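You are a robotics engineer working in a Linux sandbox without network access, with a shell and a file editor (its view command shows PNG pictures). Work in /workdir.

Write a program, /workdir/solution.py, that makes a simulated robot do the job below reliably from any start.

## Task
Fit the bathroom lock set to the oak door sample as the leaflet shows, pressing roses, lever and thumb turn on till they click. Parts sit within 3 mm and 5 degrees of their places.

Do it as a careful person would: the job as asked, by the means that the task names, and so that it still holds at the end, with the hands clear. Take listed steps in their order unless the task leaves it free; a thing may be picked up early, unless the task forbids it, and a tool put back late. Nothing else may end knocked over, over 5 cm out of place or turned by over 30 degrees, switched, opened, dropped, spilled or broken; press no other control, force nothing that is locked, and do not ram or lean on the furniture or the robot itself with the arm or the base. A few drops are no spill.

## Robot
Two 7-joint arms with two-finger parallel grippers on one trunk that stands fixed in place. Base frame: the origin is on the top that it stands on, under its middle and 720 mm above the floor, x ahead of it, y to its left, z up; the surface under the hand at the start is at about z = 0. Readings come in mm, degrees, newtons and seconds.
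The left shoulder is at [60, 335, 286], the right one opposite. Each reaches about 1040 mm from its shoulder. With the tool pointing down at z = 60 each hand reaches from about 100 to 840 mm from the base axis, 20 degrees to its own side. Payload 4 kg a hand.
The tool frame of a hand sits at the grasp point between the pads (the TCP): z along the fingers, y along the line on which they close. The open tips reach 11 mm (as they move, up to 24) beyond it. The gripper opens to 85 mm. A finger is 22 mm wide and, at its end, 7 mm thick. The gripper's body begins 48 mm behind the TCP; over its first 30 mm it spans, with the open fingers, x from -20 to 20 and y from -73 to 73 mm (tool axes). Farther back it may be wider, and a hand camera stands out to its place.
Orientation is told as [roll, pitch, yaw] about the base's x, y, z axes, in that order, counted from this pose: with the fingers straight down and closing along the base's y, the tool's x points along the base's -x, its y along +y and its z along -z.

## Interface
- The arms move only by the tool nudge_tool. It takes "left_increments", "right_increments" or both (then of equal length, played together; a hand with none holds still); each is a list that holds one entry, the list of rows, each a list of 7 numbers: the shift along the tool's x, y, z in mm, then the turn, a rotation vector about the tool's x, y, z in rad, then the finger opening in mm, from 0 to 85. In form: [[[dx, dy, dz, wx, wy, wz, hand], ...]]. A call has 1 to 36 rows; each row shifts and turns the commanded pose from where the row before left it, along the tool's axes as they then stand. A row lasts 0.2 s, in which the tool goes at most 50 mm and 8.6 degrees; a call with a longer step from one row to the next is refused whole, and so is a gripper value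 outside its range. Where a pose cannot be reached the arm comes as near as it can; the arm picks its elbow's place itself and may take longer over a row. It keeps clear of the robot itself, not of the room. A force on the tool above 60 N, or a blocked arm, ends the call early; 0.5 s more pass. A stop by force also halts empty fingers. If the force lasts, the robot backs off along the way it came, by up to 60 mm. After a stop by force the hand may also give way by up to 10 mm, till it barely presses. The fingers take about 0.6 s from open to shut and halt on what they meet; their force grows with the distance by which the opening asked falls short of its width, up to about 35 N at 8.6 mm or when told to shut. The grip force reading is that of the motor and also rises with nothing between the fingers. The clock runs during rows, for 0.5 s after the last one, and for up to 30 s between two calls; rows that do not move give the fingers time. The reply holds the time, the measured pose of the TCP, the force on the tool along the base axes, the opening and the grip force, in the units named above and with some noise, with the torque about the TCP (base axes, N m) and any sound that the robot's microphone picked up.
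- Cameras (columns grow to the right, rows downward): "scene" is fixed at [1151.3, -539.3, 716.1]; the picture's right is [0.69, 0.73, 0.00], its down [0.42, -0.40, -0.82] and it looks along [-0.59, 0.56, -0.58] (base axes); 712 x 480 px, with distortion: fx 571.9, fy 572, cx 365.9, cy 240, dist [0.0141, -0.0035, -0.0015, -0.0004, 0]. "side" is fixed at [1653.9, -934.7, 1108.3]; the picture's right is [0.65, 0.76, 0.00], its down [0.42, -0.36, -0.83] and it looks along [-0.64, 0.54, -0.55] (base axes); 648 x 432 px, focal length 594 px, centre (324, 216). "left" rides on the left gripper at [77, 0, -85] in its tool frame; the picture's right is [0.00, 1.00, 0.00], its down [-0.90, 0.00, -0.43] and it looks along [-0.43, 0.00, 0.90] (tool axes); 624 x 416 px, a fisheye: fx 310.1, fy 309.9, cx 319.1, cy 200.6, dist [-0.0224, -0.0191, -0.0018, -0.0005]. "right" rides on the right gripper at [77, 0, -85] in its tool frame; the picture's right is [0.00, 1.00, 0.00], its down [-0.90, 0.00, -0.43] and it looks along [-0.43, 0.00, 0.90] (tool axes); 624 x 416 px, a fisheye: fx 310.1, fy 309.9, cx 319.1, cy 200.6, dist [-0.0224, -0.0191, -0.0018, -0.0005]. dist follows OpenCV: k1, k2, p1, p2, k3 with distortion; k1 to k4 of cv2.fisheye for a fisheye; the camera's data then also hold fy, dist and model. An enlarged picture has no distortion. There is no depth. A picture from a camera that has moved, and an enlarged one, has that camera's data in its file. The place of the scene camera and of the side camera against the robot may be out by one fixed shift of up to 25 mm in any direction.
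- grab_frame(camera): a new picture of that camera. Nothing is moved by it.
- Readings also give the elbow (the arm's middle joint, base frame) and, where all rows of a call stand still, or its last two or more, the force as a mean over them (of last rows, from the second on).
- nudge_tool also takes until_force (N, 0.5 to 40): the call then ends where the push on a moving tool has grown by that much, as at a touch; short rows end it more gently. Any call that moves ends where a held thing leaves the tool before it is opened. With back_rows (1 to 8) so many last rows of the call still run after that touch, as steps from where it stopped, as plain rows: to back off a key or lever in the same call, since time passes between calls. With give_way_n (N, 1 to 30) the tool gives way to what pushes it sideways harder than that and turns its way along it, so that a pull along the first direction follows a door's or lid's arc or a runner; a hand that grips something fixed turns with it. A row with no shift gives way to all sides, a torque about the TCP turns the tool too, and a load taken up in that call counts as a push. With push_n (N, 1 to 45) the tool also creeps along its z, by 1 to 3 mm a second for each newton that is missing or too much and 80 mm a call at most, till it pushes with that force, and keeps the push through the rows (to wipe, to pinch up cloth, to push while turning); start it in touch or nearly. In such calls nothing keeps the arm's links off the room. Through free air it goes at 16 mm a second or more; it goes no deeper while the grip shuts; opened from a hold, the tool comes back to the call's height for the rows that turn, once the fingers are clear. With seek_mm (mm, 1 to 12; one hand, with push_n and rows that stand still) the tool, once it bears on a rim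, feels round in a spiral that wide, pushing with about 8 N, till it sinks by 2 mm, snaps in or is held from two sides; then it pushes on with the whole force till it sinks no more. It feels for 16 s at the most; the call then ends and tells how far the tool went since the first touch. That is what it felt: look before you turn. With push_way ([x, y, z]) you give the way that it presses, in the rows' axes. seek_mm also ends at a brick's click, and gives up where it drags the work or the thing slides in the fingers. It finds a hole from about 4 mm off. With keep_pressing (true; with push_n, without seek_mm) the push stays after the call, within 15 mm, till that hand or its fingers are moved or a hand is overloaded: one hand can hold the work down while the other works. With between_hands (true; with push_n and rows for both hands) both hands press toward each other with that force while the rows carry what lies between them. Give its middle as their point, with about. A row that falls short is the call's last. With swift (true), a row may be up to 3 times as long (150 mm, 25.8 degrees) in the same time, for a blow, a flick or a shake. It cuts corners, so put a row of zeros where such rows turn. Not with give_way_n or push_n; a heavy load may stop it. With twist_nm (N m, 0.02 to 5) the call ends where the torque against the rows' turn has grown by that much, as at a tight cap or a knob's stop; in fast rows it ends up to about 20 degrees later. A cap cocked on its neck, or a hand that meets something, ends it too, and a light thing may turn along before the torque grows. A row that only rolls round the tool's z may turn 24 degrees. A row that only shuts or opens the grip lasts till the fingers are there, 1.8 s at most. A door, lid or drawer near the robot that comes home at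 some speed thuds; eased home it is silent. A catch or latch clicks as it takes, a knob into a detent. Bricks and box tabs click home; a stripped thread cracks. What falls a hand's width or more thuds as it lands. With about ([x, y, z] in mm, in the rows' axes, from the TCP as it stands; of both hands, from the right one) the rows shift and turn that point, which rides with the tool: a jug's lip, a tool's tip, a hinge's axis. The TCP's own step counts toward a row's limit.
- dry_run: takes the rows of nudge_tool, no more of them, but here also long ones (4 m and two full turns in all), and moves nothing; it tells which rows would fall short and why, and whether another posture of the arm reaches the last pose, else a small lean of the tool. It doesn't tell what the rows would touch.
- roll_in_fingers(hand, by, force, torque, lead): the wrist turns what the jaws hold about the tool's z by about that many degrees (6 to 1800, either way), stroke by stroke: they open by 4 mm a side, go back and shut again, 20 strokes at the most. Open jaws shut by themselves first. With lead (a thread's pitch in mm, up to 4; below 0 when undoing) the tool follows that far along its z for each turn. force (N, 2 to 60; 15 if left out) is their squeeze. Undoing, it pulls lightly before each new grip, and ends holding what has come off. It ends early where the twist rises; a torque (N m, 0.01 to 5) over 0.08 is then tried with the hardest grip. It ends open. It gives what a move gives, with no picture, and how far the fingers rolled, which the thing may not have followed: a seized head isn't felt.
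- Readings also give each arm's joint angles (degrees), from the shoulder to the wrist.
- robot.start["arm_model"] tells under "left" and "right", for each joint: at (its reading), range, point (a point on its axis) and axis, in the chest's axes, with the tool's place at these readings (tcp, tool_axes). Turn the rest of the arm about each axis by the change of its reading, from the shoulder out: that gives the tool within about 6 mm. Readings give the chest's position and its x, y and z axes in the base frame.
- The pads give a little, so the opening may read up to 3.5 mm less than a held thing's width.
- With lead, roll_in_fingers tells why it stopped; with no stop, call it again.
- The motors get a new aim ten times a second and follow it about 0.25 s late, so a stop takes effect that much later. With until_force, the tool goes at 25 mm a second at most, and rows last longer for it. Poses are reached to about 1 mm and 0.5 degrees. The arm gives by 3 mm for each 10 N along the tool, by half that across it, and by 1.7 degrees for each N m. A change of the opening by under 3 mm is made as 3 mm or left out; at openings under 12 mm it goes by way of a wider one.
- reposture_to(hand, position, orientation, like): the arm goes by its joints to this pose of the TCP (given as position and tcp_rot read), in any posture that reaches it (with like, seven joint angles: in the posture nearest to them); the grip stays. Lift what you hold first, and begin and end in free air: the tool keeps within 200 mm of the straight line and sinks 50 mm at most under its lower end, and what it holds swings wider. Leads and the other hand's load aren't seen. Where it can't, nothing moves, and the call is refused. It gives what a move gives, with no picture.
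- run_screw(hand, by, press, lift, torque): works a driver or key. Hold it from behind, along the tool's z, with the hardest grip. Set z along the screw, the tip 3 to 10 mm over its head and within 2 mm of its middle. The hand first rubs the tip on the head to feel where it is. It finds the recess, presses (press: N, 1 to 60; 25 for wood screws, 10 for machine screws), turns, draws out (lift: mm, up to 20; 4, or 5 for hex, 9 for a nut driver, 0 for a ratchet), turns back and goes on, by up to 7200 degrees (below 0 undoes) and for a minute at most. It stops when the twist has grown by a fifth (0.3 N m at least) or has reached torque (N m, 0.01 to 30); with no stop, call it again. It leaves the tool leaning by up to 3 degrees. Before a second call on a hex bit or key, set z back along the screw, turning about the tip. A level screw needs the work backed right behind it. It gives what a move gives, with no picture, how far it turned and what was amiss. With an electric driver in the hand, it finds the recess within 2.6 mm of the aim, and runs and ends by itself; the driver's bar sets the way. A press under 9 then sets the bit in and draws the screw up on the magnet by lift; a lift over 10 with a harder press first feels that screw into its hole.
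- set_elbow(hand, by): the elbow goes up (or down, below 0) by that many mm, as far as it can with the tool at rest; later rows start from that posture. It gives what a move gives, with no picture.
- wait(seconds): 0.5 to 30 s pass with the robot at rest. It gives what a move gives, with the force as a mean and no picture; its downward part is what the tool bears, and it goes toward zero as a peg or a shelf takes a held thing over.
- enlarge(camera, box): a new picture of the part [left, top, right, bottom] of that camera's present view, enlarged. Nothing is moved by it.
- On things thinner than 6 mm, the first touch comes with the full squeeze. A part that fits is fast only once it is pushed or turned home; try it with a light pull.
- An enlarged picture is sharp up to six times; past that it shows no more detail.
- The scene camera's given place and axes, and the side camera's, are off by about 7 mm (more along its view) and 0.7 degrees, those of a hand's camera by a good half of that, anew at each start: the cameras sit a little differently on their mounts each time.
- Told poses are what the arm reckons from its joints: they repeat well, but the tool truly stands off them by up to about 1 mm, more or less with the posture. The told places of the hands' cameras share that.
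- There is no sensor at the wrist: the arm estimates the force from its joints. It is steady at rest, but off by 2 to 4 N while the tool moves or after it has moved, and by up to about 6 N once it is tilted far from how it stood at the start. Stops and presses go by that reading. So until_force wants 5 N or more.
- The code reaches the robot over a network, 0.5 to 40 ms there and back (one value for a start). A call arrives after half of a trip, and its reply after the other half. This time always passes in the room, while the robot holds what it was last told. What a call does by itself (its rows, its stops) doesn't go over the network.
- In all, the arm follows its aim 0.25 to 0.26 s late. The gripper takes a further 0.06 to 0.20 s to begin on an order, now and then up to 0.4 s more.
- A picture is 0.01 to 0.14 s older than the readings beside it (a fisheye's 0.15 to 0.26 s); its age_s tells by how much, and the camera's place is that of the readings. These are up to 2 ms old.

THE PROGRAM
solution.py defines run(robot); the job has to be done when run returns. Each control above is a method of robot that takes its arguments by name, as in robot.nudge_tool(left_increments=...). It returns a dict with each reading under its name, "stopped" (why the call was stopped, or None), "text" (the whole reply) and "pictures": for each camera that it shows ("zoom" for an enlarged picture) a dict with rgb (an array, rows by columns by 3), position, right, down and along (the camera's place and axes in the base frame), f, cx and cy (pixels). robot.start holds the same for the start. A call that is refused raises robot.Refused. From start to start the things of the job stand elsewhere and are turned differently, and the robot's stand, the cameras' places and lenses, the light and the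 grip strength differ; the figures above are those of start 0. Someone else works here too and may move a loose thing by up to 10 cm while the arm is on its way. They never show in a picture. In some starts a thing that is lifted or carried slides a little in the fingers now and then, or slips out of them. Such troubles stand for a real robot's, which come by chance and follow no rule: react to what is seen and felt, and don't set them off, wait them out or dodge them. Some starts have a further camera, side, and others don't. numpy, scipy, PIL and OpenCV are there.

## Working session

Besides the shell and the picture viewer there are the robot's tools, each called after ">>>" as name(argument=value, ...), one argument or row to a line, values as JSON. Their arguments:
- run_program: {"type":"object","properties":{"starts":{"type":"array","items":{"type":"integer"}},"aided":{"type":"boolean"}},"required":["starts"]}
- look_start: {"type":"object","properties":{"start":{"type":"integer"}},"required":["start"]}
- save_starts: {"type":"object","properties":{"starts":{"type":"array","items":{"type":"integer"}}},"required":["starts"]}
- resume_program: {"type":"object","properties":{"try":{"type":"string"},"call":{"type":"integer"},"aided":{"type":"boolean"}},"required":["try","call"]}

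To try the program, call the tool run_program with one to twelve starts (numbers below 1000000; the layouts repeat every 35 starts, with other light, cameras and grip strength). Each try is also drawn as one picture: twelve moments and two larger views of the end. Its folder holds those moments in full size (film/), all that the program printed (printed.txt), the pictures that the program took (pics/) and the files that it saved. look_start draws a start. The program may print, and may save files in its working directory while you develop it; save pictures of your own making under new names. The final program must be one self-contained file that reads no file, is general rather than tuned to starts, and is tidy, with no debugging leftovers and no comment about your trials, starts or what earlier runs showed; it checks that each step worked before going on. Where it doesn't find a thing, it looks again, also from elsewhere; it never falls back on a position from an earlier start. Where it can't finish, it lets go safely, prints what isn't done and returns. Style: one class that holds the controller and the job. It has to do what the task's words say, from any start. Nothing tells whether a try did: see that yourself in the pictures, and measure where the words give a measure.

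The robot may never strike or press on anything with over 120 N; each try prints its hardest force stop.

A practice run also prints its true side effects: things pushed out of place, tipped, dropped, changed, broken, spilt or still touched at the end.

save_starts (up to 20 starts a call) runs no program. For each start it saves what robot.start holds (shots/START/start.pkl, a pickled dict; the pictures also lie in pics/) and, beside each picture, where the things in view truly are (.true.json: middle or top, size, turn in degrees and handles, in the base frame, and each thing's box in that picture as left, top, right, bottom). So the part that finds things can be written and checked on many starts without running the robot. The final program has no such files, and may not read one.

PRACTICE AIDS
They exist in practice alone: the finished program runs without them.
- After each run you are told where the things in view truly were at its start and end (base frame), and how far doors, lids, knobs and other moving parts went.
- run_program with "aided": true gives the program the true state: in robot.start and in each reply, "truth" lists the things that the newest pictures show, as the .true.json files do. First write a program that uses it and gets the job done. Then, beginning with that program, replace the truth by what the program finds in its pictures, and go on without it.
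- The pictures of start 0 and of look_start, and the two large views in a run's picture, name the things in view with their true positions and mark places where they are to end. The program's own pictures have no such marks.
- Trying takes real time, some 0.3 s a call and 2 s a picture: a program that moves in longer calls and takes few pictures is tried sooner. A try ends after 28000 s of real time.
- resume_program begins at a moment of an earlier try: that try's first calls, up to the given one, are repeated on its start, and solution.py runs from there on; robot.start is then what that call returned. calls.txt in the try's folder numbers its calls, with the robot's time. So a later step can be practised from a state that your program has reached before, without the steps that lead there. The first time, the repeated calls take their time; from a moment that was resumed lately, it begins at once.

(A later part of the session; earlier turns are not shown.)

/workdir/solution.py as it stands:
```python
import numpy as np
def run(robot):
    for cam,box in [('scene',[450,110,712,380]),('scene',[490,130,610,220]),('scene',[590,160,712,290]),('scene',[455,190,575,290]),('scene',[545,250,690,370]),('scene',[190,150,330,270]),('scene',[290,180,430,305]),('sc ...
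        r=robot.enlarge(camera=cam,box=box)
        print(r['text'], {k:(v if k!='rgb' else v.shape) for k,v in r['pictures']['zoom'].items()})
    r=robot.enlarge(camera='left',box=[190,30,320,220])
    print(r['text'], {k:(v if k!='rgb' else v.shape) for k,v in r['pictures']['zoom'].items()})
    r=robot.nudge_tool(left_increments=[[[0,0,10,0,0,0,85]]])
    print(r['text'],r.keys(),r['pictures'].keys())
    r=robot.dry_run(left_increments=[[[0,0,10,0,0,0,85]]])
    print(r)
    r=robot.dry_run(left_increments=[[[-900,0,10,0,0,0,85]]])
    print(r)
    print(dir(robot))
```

```bash
cd /workdir; ls -R runs/003_start0; cut -c1-900 runs/003_start0/printed.txt | head -40; cat runs/003_start0/calls.txt
```

```text
runs/003_start0:
calls.txt
film
film.png
pics
printed.txt
solution.py

runs/003_start0/film:
00_0s.png
01_0s.png
02_0s.png
03_0s.png
04_0s.png
05_0s.png
06_1s.png
07_1s.png
08_1s.png
09_1s.png
10_1s.png
11_1s.png

runs/003_start0/pics:
000_left.json
000_left.png
000_right.json
000_right.png
000_scene.json
000_scene.png
000_side.json
000_side.png
001_zoom.json
001_zoom.png
002_zoom.json
002_zoom.png
003_zoom.json
003_zoom.png
004_zoom.json
004_zoom.png
005_zoom.json
005_zoom.png
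006_zoom.json
006_zoom.png
007_zoom.json
007_zoom.png
008_zoom.json
008_zoom.png
009_zoom.json
009_zoom.png
1.78 times; it has an f, cx and cy of its own {'position': array([1151.3, -539.3,  716.1]), 'right': array([0.6856, 0.728 , 0.    ]), 'down': array([ 0.4218, -0.3972, -0.8151]), 'along': array([-0.5934,  0.5588, -0.5794]), 'f': 1020.0, 'cx': 63.2, 'cy': 231.3, 'age_s': 0.049, 'rgb': (481, 712, 3)}
5.35 times; it has an f, cx and cy of its own {'position': array([1151.3, -539.3,  716.1]), 'right': array([0.6856, 0.728 , 0.    ]), 'down': array([ 0.4218, -0.3972, -0.8151]), 'along': array([-0.5934,  0.5588, -0.5794]), 'f': 3059.0, 'cx': -627.1, 'cy': 587.0, 'age_s': 0.033, 'rgb': (481, 712, 3)}
3.71 times; it has an f, cx and cy of its own {'position': array([1151.3, -539.3,  716.1]), 'right': array([0.6856, 0.728 , 0.    ]), 'down': array([ 0.4218, -0.3972, -0.8151]), 'along': array([-0.5934,  0.5588, -0.5794]), 'f': 2120.4, 'cx': -636.6, 'cy': 295.1, 'age_s': 0.049, 'rgb': (481, 712, 3)}
4.81 times; it has an f, cx and cy of its own {'position': array([1151.3, -539.3,  716.1]), 'right': array([0.6856, 0.728 , 0.    ]), 'down': array([ 0.4218, -0.3972, -0.8151]), 'along': array([-0.5934,  0.5588, -0.5794]), 'f': 2750.8, 'cx': -360.6, 'cy': 240.3, 'age_s': 0.022, 'rgb': (481, 712, 3)}
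4.01 times; it has an f, cx and cy of its own {'position': array([1151.3, -539.3,  716.1]), 'right': array([0.6856, 0.728 , 0.    ]), 'down': array([ 0.4218, -0.3972, -0.8151]), 'along': array([-0.5934,  0.5588, -0.5794]), 'f': 2294.2, 'cx': -651.1, 'cy': -40.5, 'age_s': 0.039, 'rgb': (481, 712, 3)}
4.01 times; it has an f, cx and cy of its own {'position': array([1151.3, -539.3,  716.1]), 'right': array([0.6856, 0.728 , 0.    ]), 'down': array([ 0.4218, -0.3972, -0.8151]), 'along': array([-0.5934,  0.5588, -0.5794]), 'f': 2294.2, 'cx': 780.1, 'cy': 360.4, 'age_s': 0.046, 'rgb': (481, 712, 3)}
3.85 times; it has an f, cx and cy of its own {'position': array([1151.3, -539.3,  716.1]), 'right': array([0.6856, 0.728 , 0.    ]), 'down': array([ 0.4218, -0.3972, -0.8151]), 'along': array([-0.5934,  0.5588, -0.5794]), 'f': 2201.0, 'cx': 378.4, 'cy': 230.7, 'age_s': 0.029, 'rgb': (481, 712, 3)}
3.10 times; it has an f, cx and cy of its own {'position': array([1151.3, -539.3,  716.1]), 'right': array([0.6856, 0.728 , 0.    ]), 'down': array([ 0.4218, -0.3972, -0.8151]), 'along': array([-0.5934,  0.5588, -0.5794]), 'f': 1775.3, 'cx': 126.0, 'cy': -46.6, 'age_s': 0.022, 'rgb': (481, 712, 3)}
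2.72 times; it has an f, cx and cy of its own {'position': array([339.5, 193.8, 419.8]), 'right': array([-1.6e-03,  1.0e+00,  4.0e-04]), 'down': array([0.9025, 0.0012, 0.4309]), 'along': array([ 0.4309,  0.0011, -0.9025]), 'f': 842.4, 'cx': 525.0, 'cy': 567.3, 'age_s': 0.221, 'rgb': (624, 624, 3)}
t: 1.2
left_position: [417.5, 193.4, 324.6]
left_tcp_rot: [0.0, 0.1, 0.1]
left_contact_force: [-0.1, -0.8, 0.3]
left_torque: [0.24, 0.03, 0.13]
left_finger_gap: 85.0
left_grasp_force: 0.0
left_joint angles: [-2.7, 12.4, -29.3, 91.0, 6.1, 78.3, 152.6]
left_elbow: [147.1, 340.0, 697.0]
right_position: [426.6, -171.3, 335.9]
right_tcp_rot: [0.1, -0.1, 0.1]
right_contact_force: [0.1, -0.1, -0.1]
right_torque: [0.02, 0.01, 0.0]
right_finger_gap: 85.0
right_grasp_force: 0.1
right_joint angles: [-11.5, 17.6, -47.4, 86.1, 12.9, 81.8, 143.8]
right_elbow: [178.9, -361.9, 688.1]
left joints allow a turn about the tool's z of: [80.0, -340.0]
chest position: [0.0, -0.0, 285.8]
chest axes: [[1.0, 0.0, 0.0], [0.0, 1.0, 0.0], [0.0, 0.0, 1.0]] dict_keys(['stopped', 'text', 't', 'left_position', 'left_tcp_rot', 'left_contact_force', 'left_torque', 'left_finger_gap', 'left_grasp_force', 'left_joint angles', 'left_elbow', 'right_position', 'right_tcp_rot', 'right_contact_force', 'right_torque', 'right_finger_gap', 'right_grasp_force', 'right_joint angles', 'right_elbow', "left joints allow a turn about the tool's z of", 'chest position', 'chest axes', 'truth', 'pictures']) dict_keys([])
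{'stopped': None, 'text': 'every row is in reach', 'every row is in reach': '', 'truth': [{'name': 'tubular latch', 'centre': [304.0, -29.0, 11.0], 'size': [57.0, 84.0, 25.0], 'yaw': 103.0, 'tilt': 4, 'foot_top_z': [-5.0, 26.0]}, {'name': 'thick spindle', 'centre': [105.0, 115.0, 46.0], 'size': [8.0, 8.0, 80.0], 'yaw': 0.0, 'tilt': 0, 'foot_top_z': [6.0, 86.0]}, {'name': 'tubular bolt', 'centre': [168.0, -47.0, 10.0], 'size': [44.0, 75.0, 25.0], 'yaw': 21.0, 'tilt': 4, 'foot_top_z': [-5.0, 25.0]}, {'name': 'thin spindle', 'centre': [105.0, 50.0, 42.0], 'size': [6.0, 6.0, 72.0], 'yaw': 0.0, 'tilt': 0, 'foot_top_z': [6.0, 78.0]}, {'name': 'door rose', 'centre': [780.0, -72.0, 9.0], 'size': [52.0, 52.0, 18.0], 'yaw': 76.0, 'tilt': 0, 'foot_top_z': [0.0, 18.0]}, {'name': 'door rose', 'centre': [635.0, 165.0, 10.0], 'size': [52.0, 52.0, 18.0], 'yaw': -174.0, 'tilt': 23, 'foot_top_z': [-9.0, 2
{'stopped': None, 'text': 'left hand would fall short: row 1 (row 1: joint 4, 6 at its end (1 is at the shoulder); short by 623.0 mm and 0.0 degrees; no clear posture reaches the last pose from here)', 'left hand would fall short': 'row 1 (row 1: joint 4, 6 at its end (1 is at the shoulder); short by 623.0 mm and 0.0 degrees; no clear posture reaches the last pose from here)', 'truth': [{'name': 'tubular latch', 'centre': [304.0, -29.0, 11.0], 'size': [57.0, 84.0, 25.0], 'yaw': 103.0, 'tilt': 4, 'foot_top_z': [-5.0, 26.0]}, {'name': 'thick spindle', 'centre': [105.0, 115.0, 46.0], 'size': [8.0, 8.0, 80.0], 'yaw': 0.0, 'tilt': 0, 'foot_top_z': [6.0, 86.0]}, {'name': 'tubular bolt', 'centre': [168.0, -47.0, 10.0], 'size': [44.0, 75.0, 25.0], 'yaw': 21.0, 'tilt': 4, 'foot_top_z': [-5.0, 25.0]}, {'name': 'thin spindle', 'centre': [105.0, 50.0, 42.0], 'size': [6.0, 6.0, 72.0], 'yaw': 0.0, 'ti
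['Refused', '__class__', '__delattr__', '__dict__', '__dir__', '__doc__', '__eq__', '__firstlineno__', '__format__', '__ge__', '__getattr__', '__getattribute__', '__getstate__', '__gt__', '__hash__', '__init__', '__init_subclass__', '__le__', '__lt__', '__module__', '__ne__', '__new__', '__reduce__', '__reduce_ex__', '__repr__', '__setattr__', '__sizeof__', '__static_attributes__', '__str__', '__subclasshook__', '__weakref__', '_answer', '_n', 'start']
1 0.1 s enlarge
2 0.1 s enlarge
3 0.2 s enlarge
4 0.2 s enlarge
5 0.3 s enlarge
6 0.3 s enlarge
7 0.3 s enlarge
8 0.4 s enlarge
9 0.5 s enlarge
10 1.2 s nudge_tool
11 1.2 s dry_run
12 1.3 s dry_run
```

View /workdir/runs/003_start0/pics/001_zoom.png

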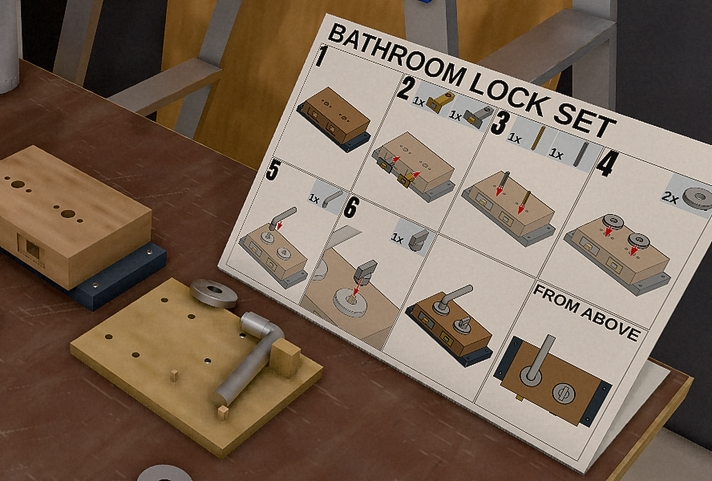

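```bash
cd /workdir; mkdir -p v; cat > mont.py <<'E'
import sys,cv2,numpy as np
def mont(files,out,cols=2,w=None,labels=None):
    ims=[cv2.imread(f) if isinstance(f,str) else f for f in files]
    if w: ims=[cv2.resize(i,(w,int(i.shape[0]*w/i.shape[1])),interpolation=cv2.INTER_AREA if w<i.shape[1] else cv2.INTER_CUBIC) for i in ims]
    H=max(i.shape[0] for i in ims);W=max(i.shape[1] for i in ims)
    rows=(len(ims)+cols-1)//cols
    M=np.zeros((rows*H,cols*W,3),np.uint8)
    for k,i in enumerate(ims):
        M[k//cols*H:k//cols*H+i.shape[0],k%cols*W:k%cols*W+i.shape[1]]=i
        if labels: cv2.putText(M,str(labels[k]),(k%cols*W+4,k//cols*H+16),0,0.55,(0,255,255),2)
    cv2.imwrite(out,M)
if __name__=='__main__':
    mont(sys.argv[4:],sys.argv[1],int(sys.argv[2]),int(sys.argv[3]) or None)
E
P=runs/003_start0/pics; python mont.py v/a.png 2 0 $P/00[2-5]_zoom.png;python mont.py v/b.png 2 0 $P/00[6-9]_zoom.png
```

```text
(no output)
```

View /workdir/v/a.png

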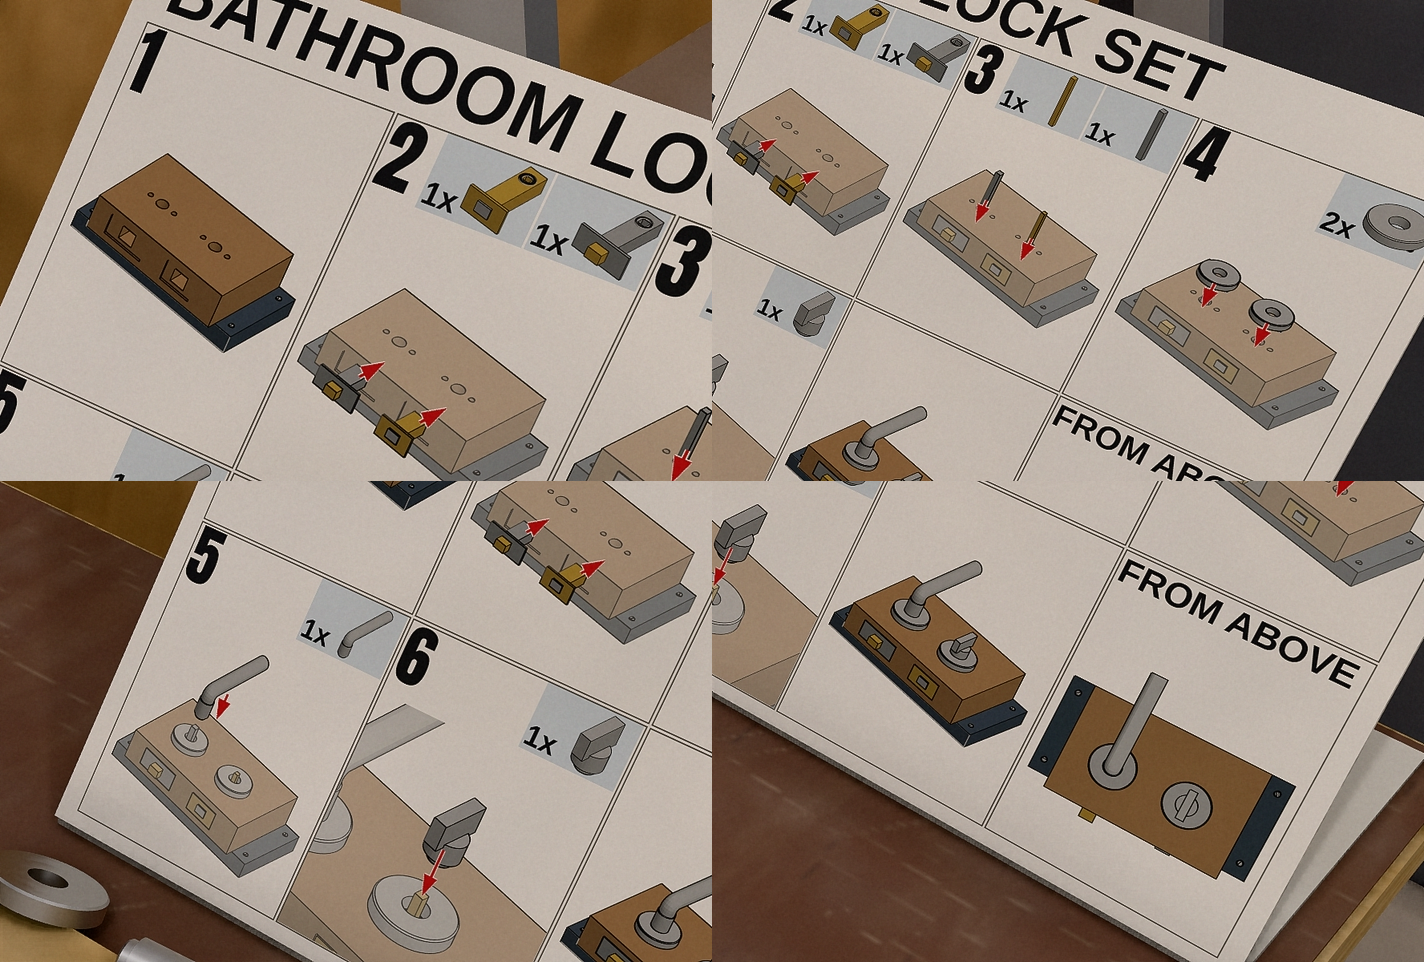

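View /workdir/v/b.png

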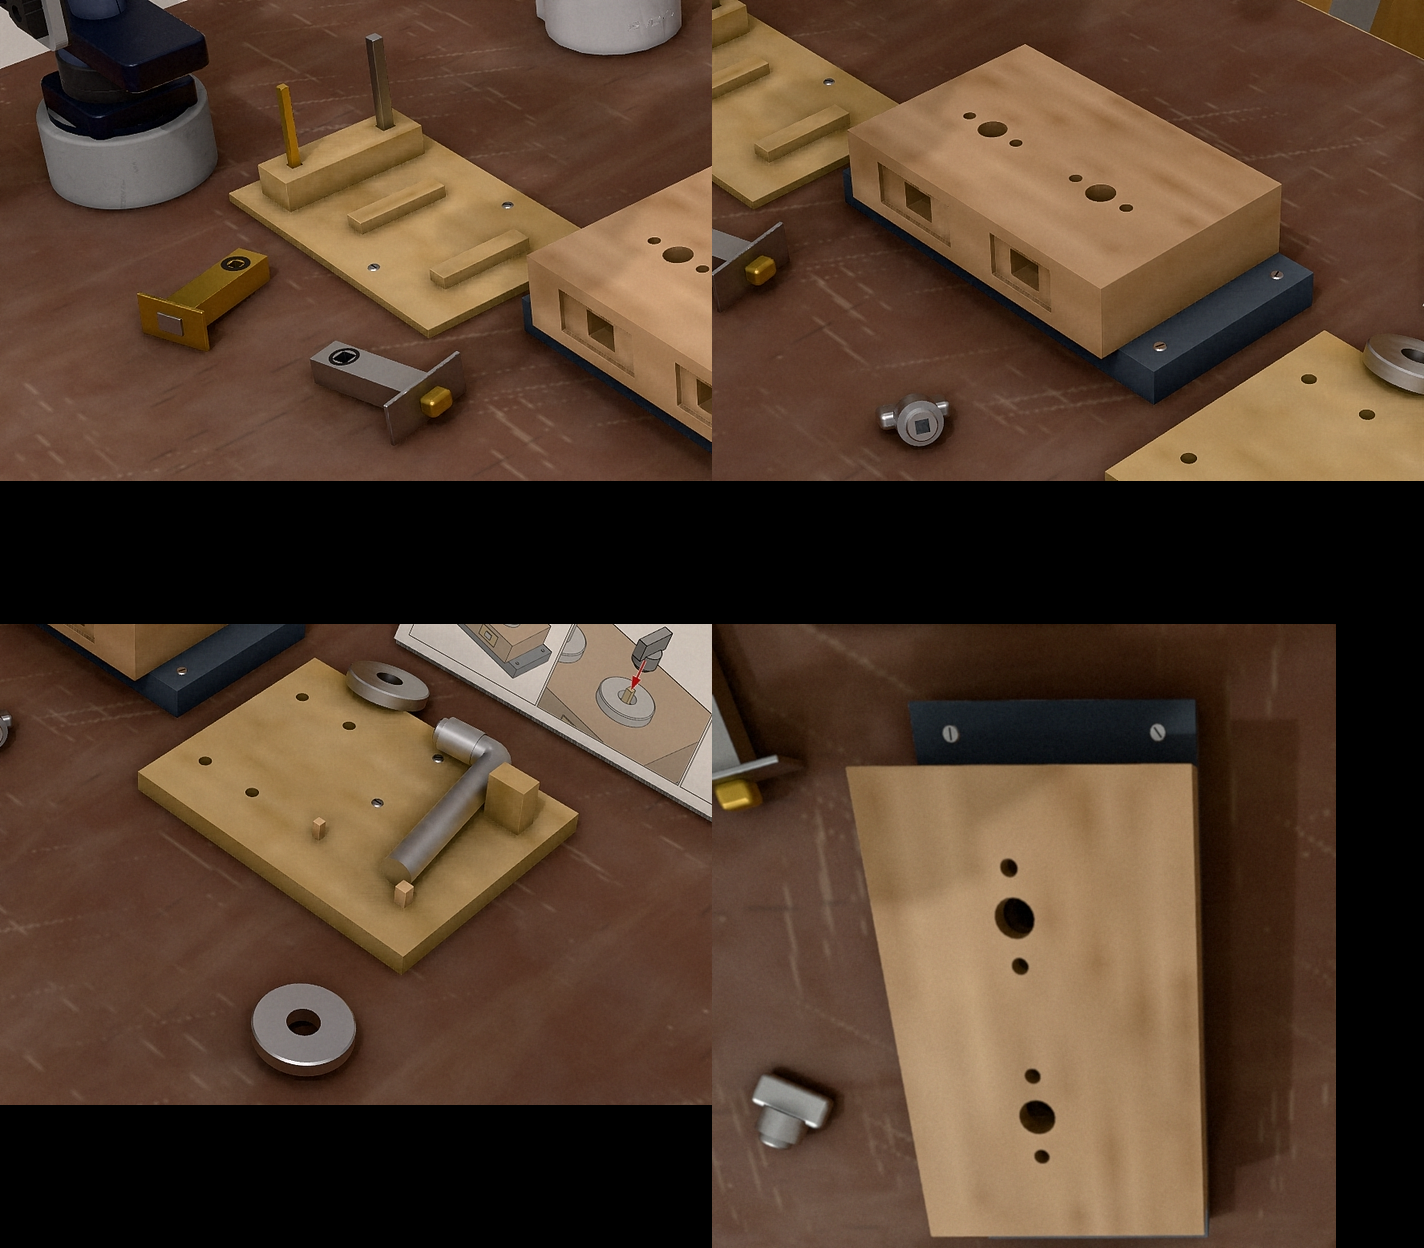

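```bash
cd /workdir; python -c "
from mont import *
for j in range(3):
    ids=list(range(12*j,12*j+12))
    mont([f'shots/{i}/pics/000_scene.png' for i in ids],f'v/s{j}.png',3,600,ids)
"
```

```text
(no output)
```

View /workdir/v/s0.png

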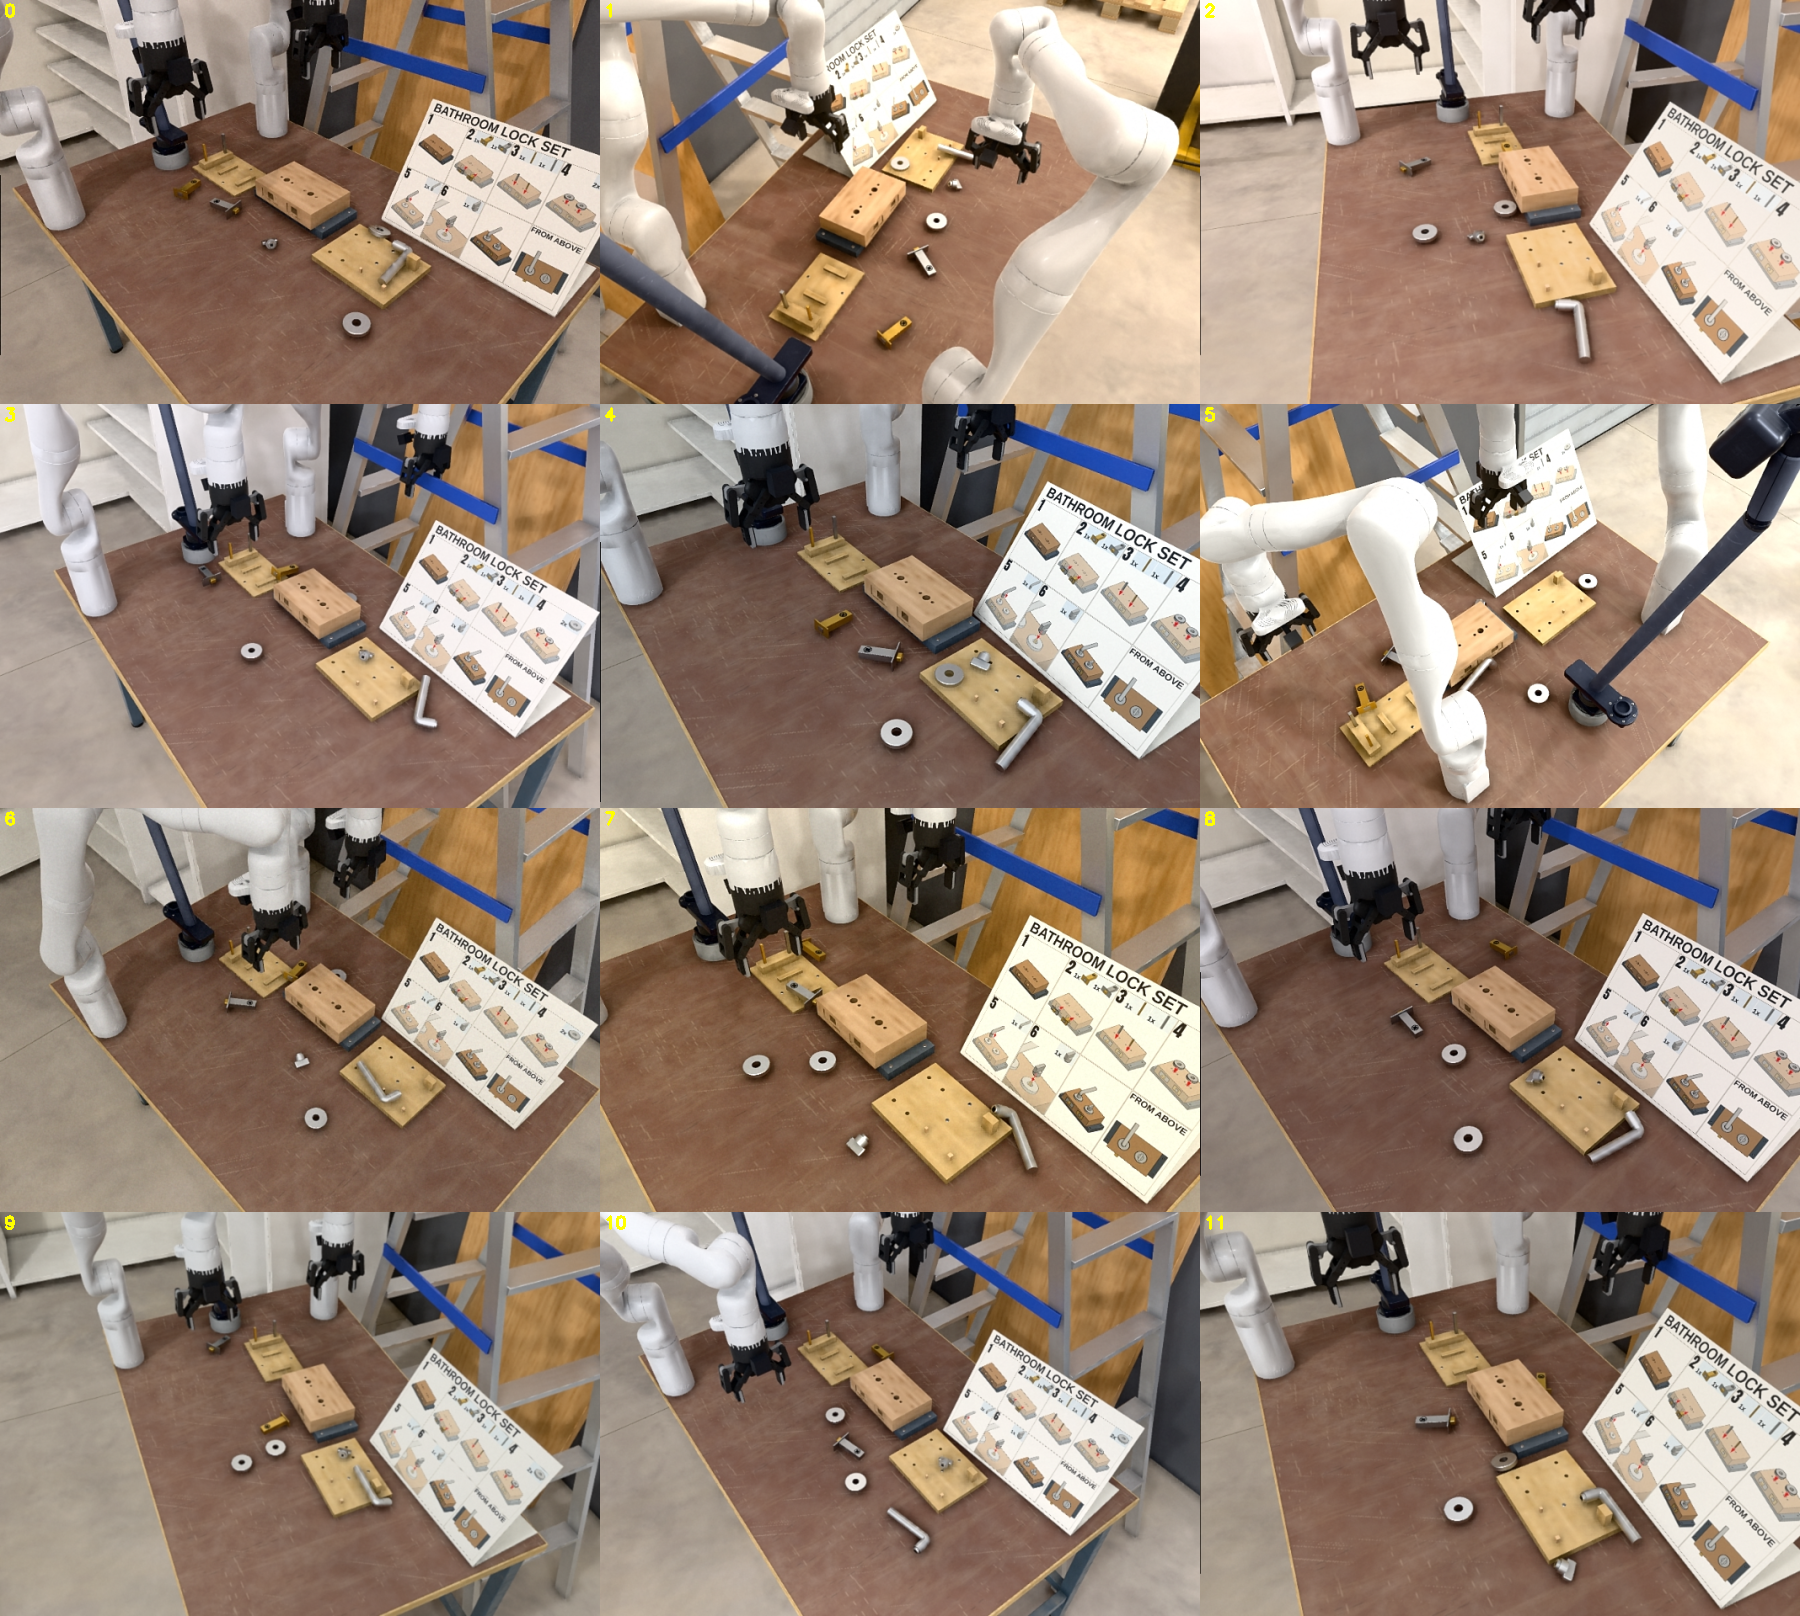

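View /workdir/v/s1.png

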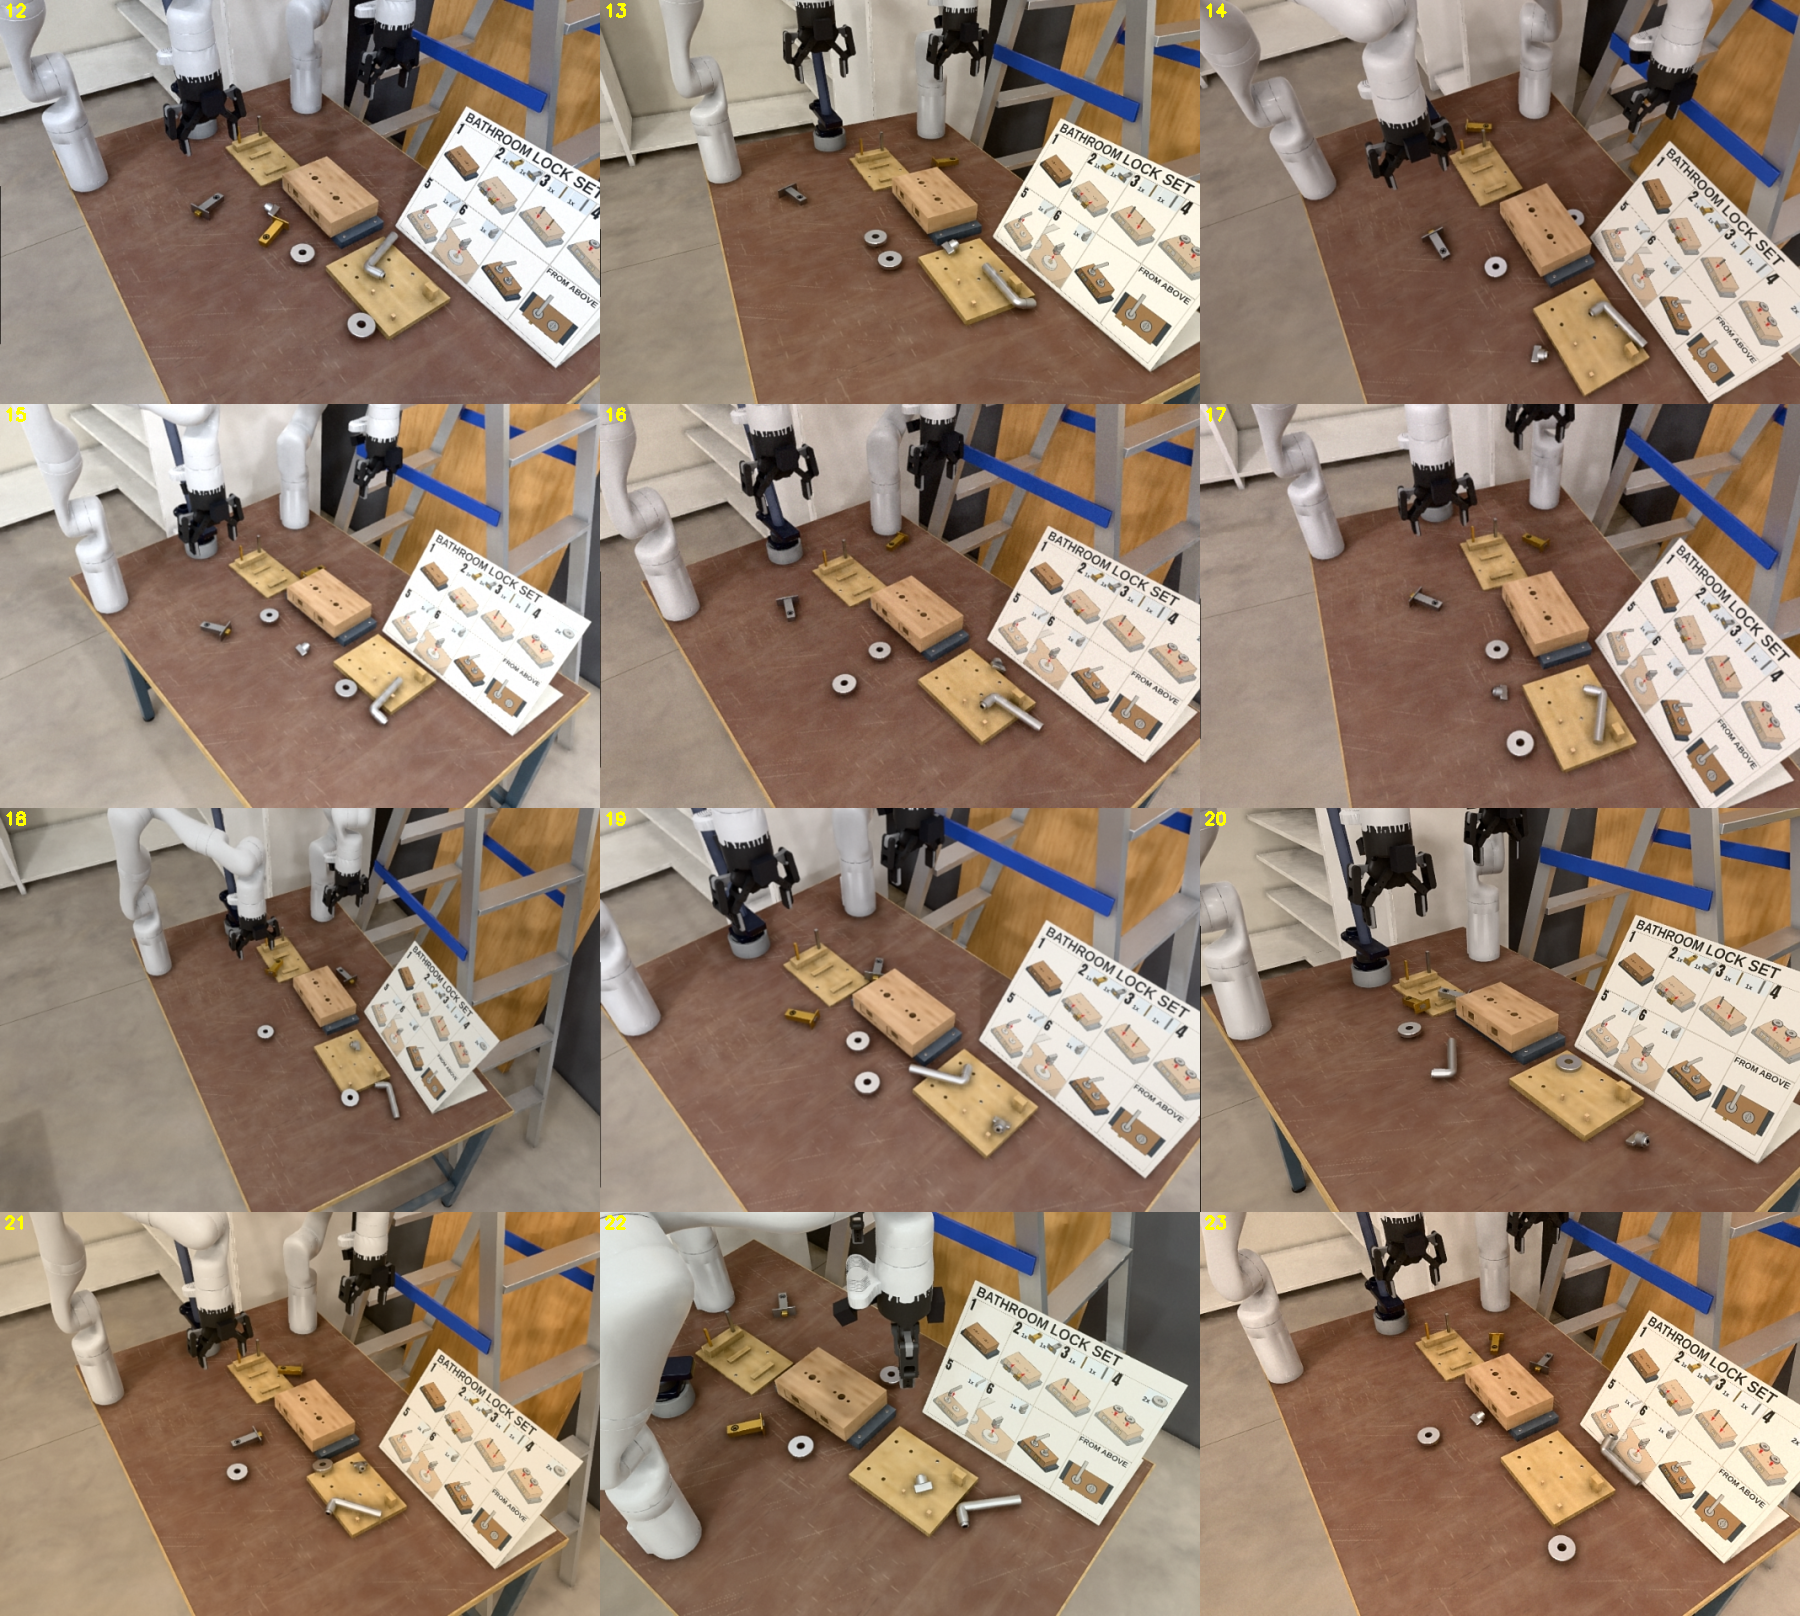

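View /workdir/v/s2.png

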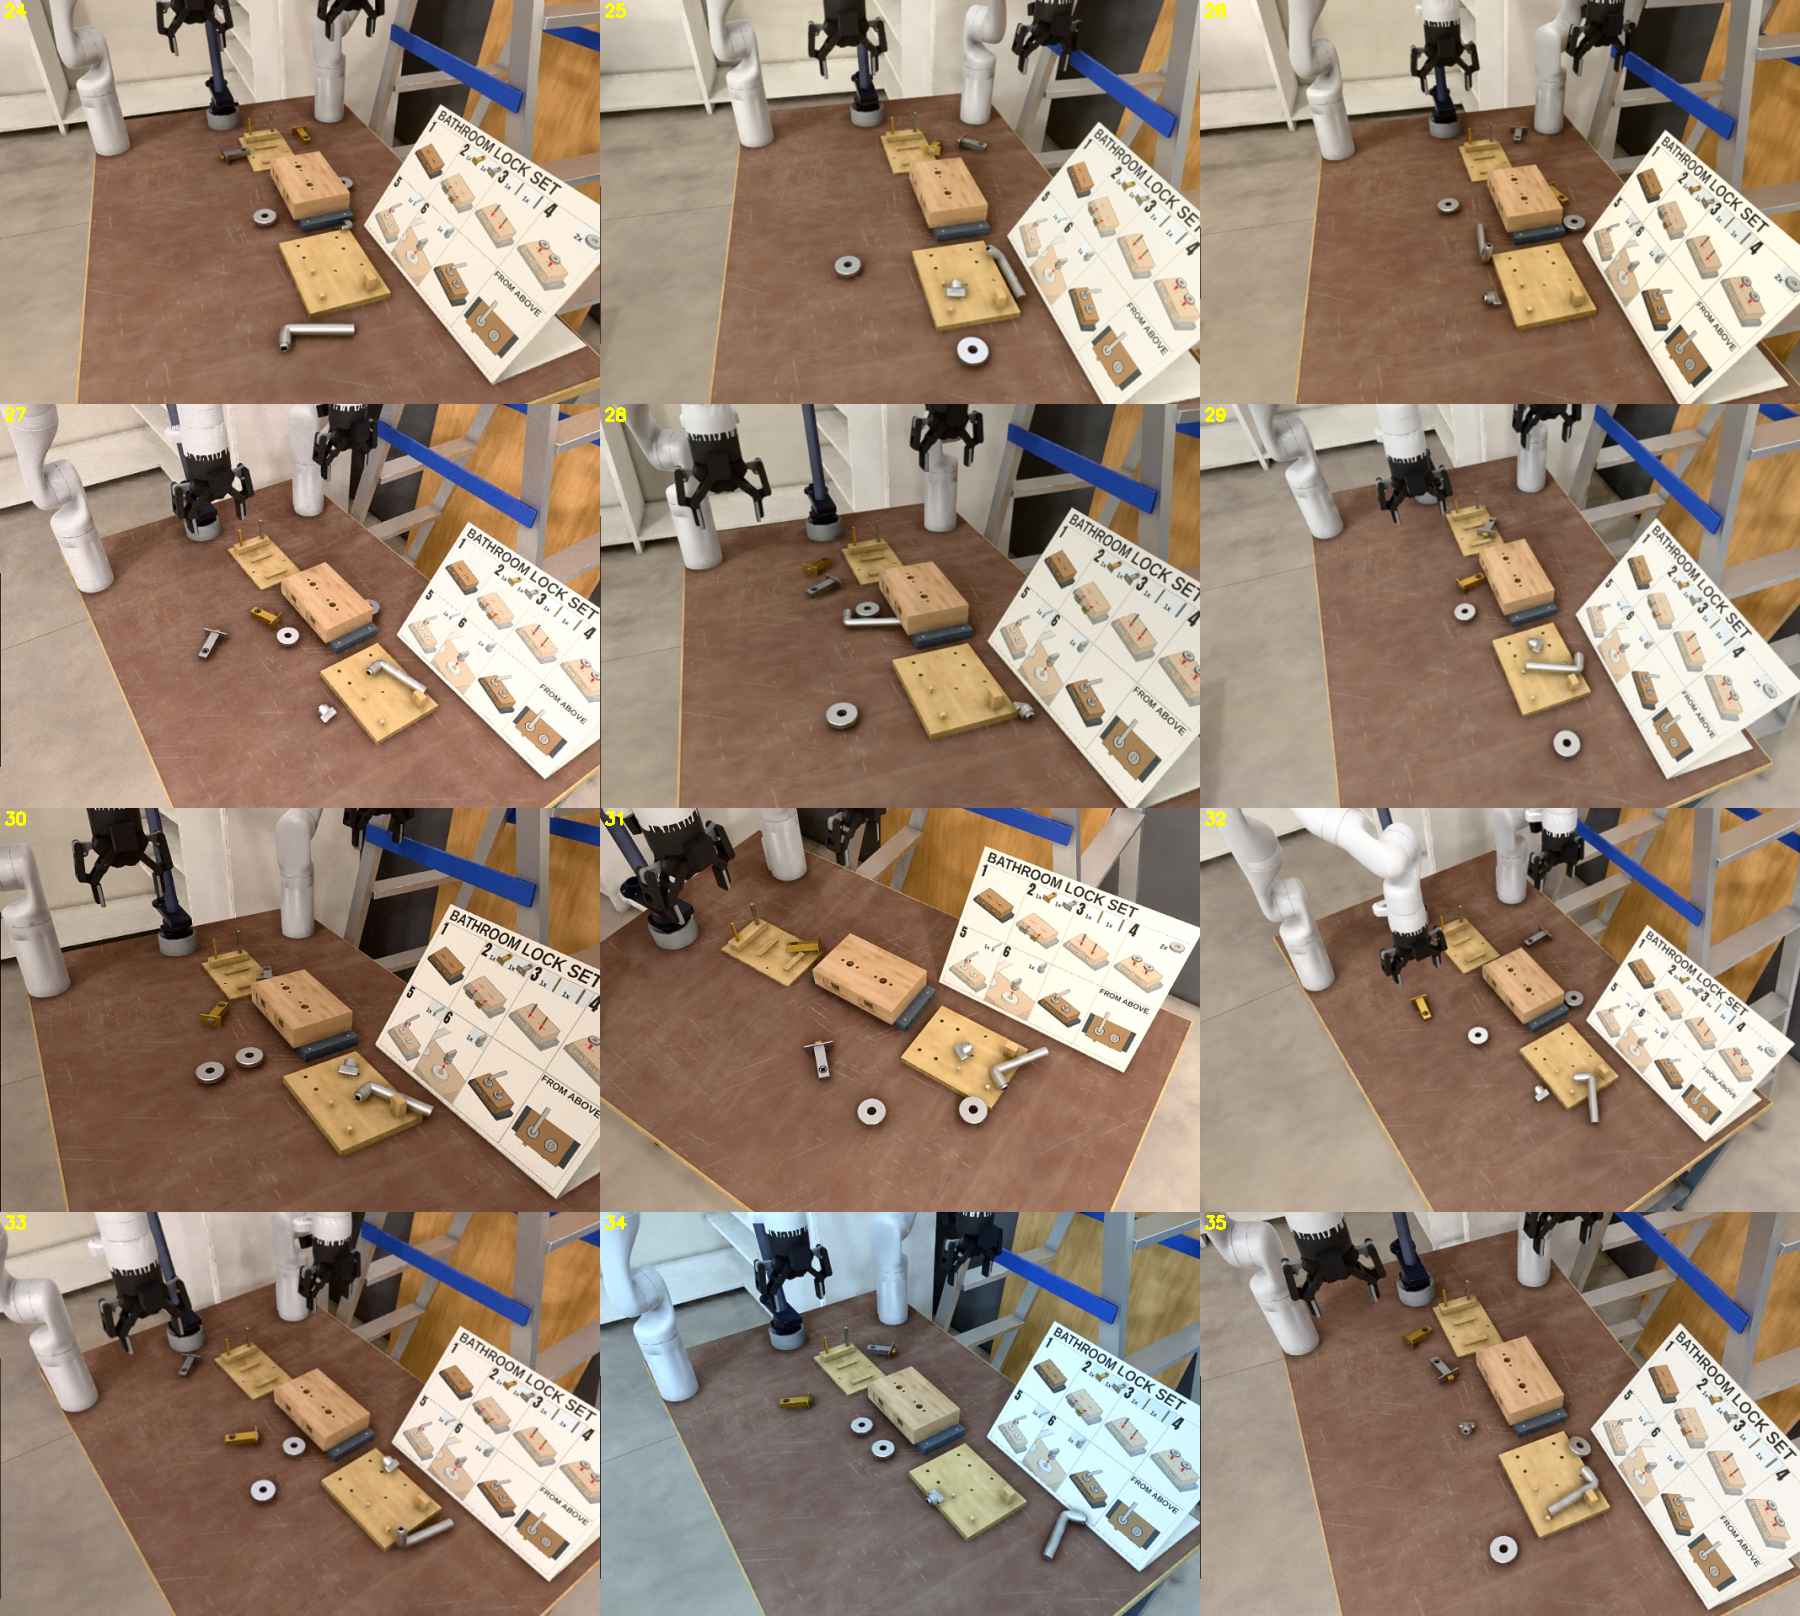

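```bash
cd /workdir; mkdir -p dev
cat > dev/base.py <<'E'
import numpy as np, cv2, pickle, time
from scipy.spatial.transform import Rotation as Rot
R0=np.diag([-1.,1,-1])
def T(R=np.eye(3),p=(0,0,0)):
    M=np.eye(4);M[:3,:3]=R;M[:3,3]=p;return M
def rpy(r,p,y): return Rot.from_euler('xyz',[r,p,y],degrees=True).as_matrix()@R0
def rv(v): return Rot.from_rotvec(v).as_matrix()
def unit(v): v=np.asarray(v,float);return v/np.linalg.norm(v)
CAM=T(np.array([[0,1,0],[-0.9026,0,-0.4305],[-0.4305,0,0.9026]]).T,[77,0,-85])
class B:
    def __init__(s,robot):
        s.r=robot;s.last=robot.start;s.gap={'left':85,'right':85};s.log=[]
    def pose(s,h): return T(rpy(*s.last[h+'_tcp_rot']),s.last[h+'_position'])
    def rows(s,A,Bp,gap,step=45,ang=8):
        d=np.linalg.norm(Bp[:3,3]-A[:3,3]);w=Rot.from_matrix(A[:3,:3].T@Bp[:3,:3]).as_rotvec()
        n=int(max(1,np.ceil(d/step),np.ceil(np.degrees(np.linalg.norm(w))/ang)))
        out=[]
        for i in range(n):
            R=A[:3,:3]@rv(w*i/n)
            out.append([*map(float,R.T@(Bp[:3,3]-A[:3,3])/n),*map(float,w/n),float(gap)])
        return out
    def nudge(s,h,rows,**k):
        for i in range(0,len(rows),36):
            t=time.time()
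            s.last=s.r.nudge_tool(**{h+'_increments':[rows[i:i+36]]},**k)
            if s.last['stopped']: print('STOP',s.last['stopped']);break
        return s.last
    def go(s,h,P,gap=None,step=45,ang=8,still=0,**k):
        if gap is not None: s.gap[h]=gap
        r=s.nudge(h,s.rows(s.pose(h),P,s.gap[h],step,ang)+[[0]*6+[s.gap[h]]]*still,**k)
        Q=s.pose(h)
        print('go',h,np.round(P[:3,3],1),'err',np.round(Q[:3,3]-P[:3,3],1),np.round(np.degrees(Rot.from_matrix(Q[:3,:3]@P[:3,:3].T).as_rotvec()),1),'F',r[h+'_contact_force'],'gap',r[h+'_finger_gap'],r[h+'_grasp_force'],'q',r[h+'_joint angles'],'t',r['t'])
        return r
    def grip(s,h,g):
        s.gap[h]=g;r=s.nudge(h,[[0]*6+[g]]);print('grip',g,r[h+'_finger_gap'],r[h+'_grasp_force'],r[h+'_contact_force']);return r
    def zoom(s,h,pt,rad):
        c=s.r.start['pictures'][h];C=s.pose(h)@CAM
        p=C[:3,:3].T@(np.array(pt)-C[:3,3]);d=np.linalg.norm(p)
        th=np.arccos(p[2]/d);k=c['dist'];td=th*(1+k[0]*th**2+k[1]*th**4+k[2]*th**6+k[3]*th**8)
        u=np.array([c['cx'],c['cy']])+c['f']*td*p[:2]/max(1e-9,np.linalg.norm(p[:2]));r=c['f']*rad/d
        H,W=c['rgb'].shape[:2]
        box=[int(max(0,u[0]-r)),int(max(0,u[1]-r)),int(min(W,u[0]+r)),int(min(H,u[1]+r))]
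        z=s.r.enlarge(camera=h,box=box);print('zoom',box,z['text'],z['pictures']['zoom']['rgb'].shape)
        return z
    def view(s,pt,dist,yaw,tilt):
        "tool pose whose camera looks at pt; tilt: camera axis from vertical, leaning toward heading yaw"
        R=rv([0,0,np.radians(yaw)])@rv([0,-np.radians(tilt-25.5),0])@R0
        C=R@CAM[:3,:3]
        return T(R,np.array(pt)-C[:,2]*dist-R@CAM[:3,3])
E
cat > dev/e1.py <<'E'
def run(robot):
    b=B(robot);h='right'
    t0=time.time()
    D=[440,100,64]
    b.go('left',T(rpy(0,0,0),[330,380,380]))
    for yaw,tilt,dist in [(0,10,260),(0,35,260),(45,30,260),(90,20,260),(90,45,260),(135,30,260),(90,62,240)]:
        b.go(h,b.view(D,dist,yaw,tilt),still=2)
        b.zoom(h,D,125)
        print(time.time()-t0)
    b.zoom(h,[395,40,42],45)
    b.zoom(h,[485,40,42],45)
    robot.grab_frame(camera=h)
    for i in range(4): b.go(h,b.pose(h))
    b.go(h,b.view(D,300,90,30))
    for pt,rad,views in [([304,-29,11],58,[(90,5),(90,45),(30,45),(140,50)]),([168,-47,10],55,[(90,5),(90,45),(140,45)]),([488,-36,10],30,[(90,5),(90,50),(30,45),(0,50),(140,50)])]:
        for yaw,tilt in views:
            b.go(h,b.view(pt,230,yaw,tilt),still=2)
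            b.zoom(h,pt,rad)
    print(time.time()-t0)
E
cat dev/base.py dev/e1.py > solution.py
```

```text
(no output)
```

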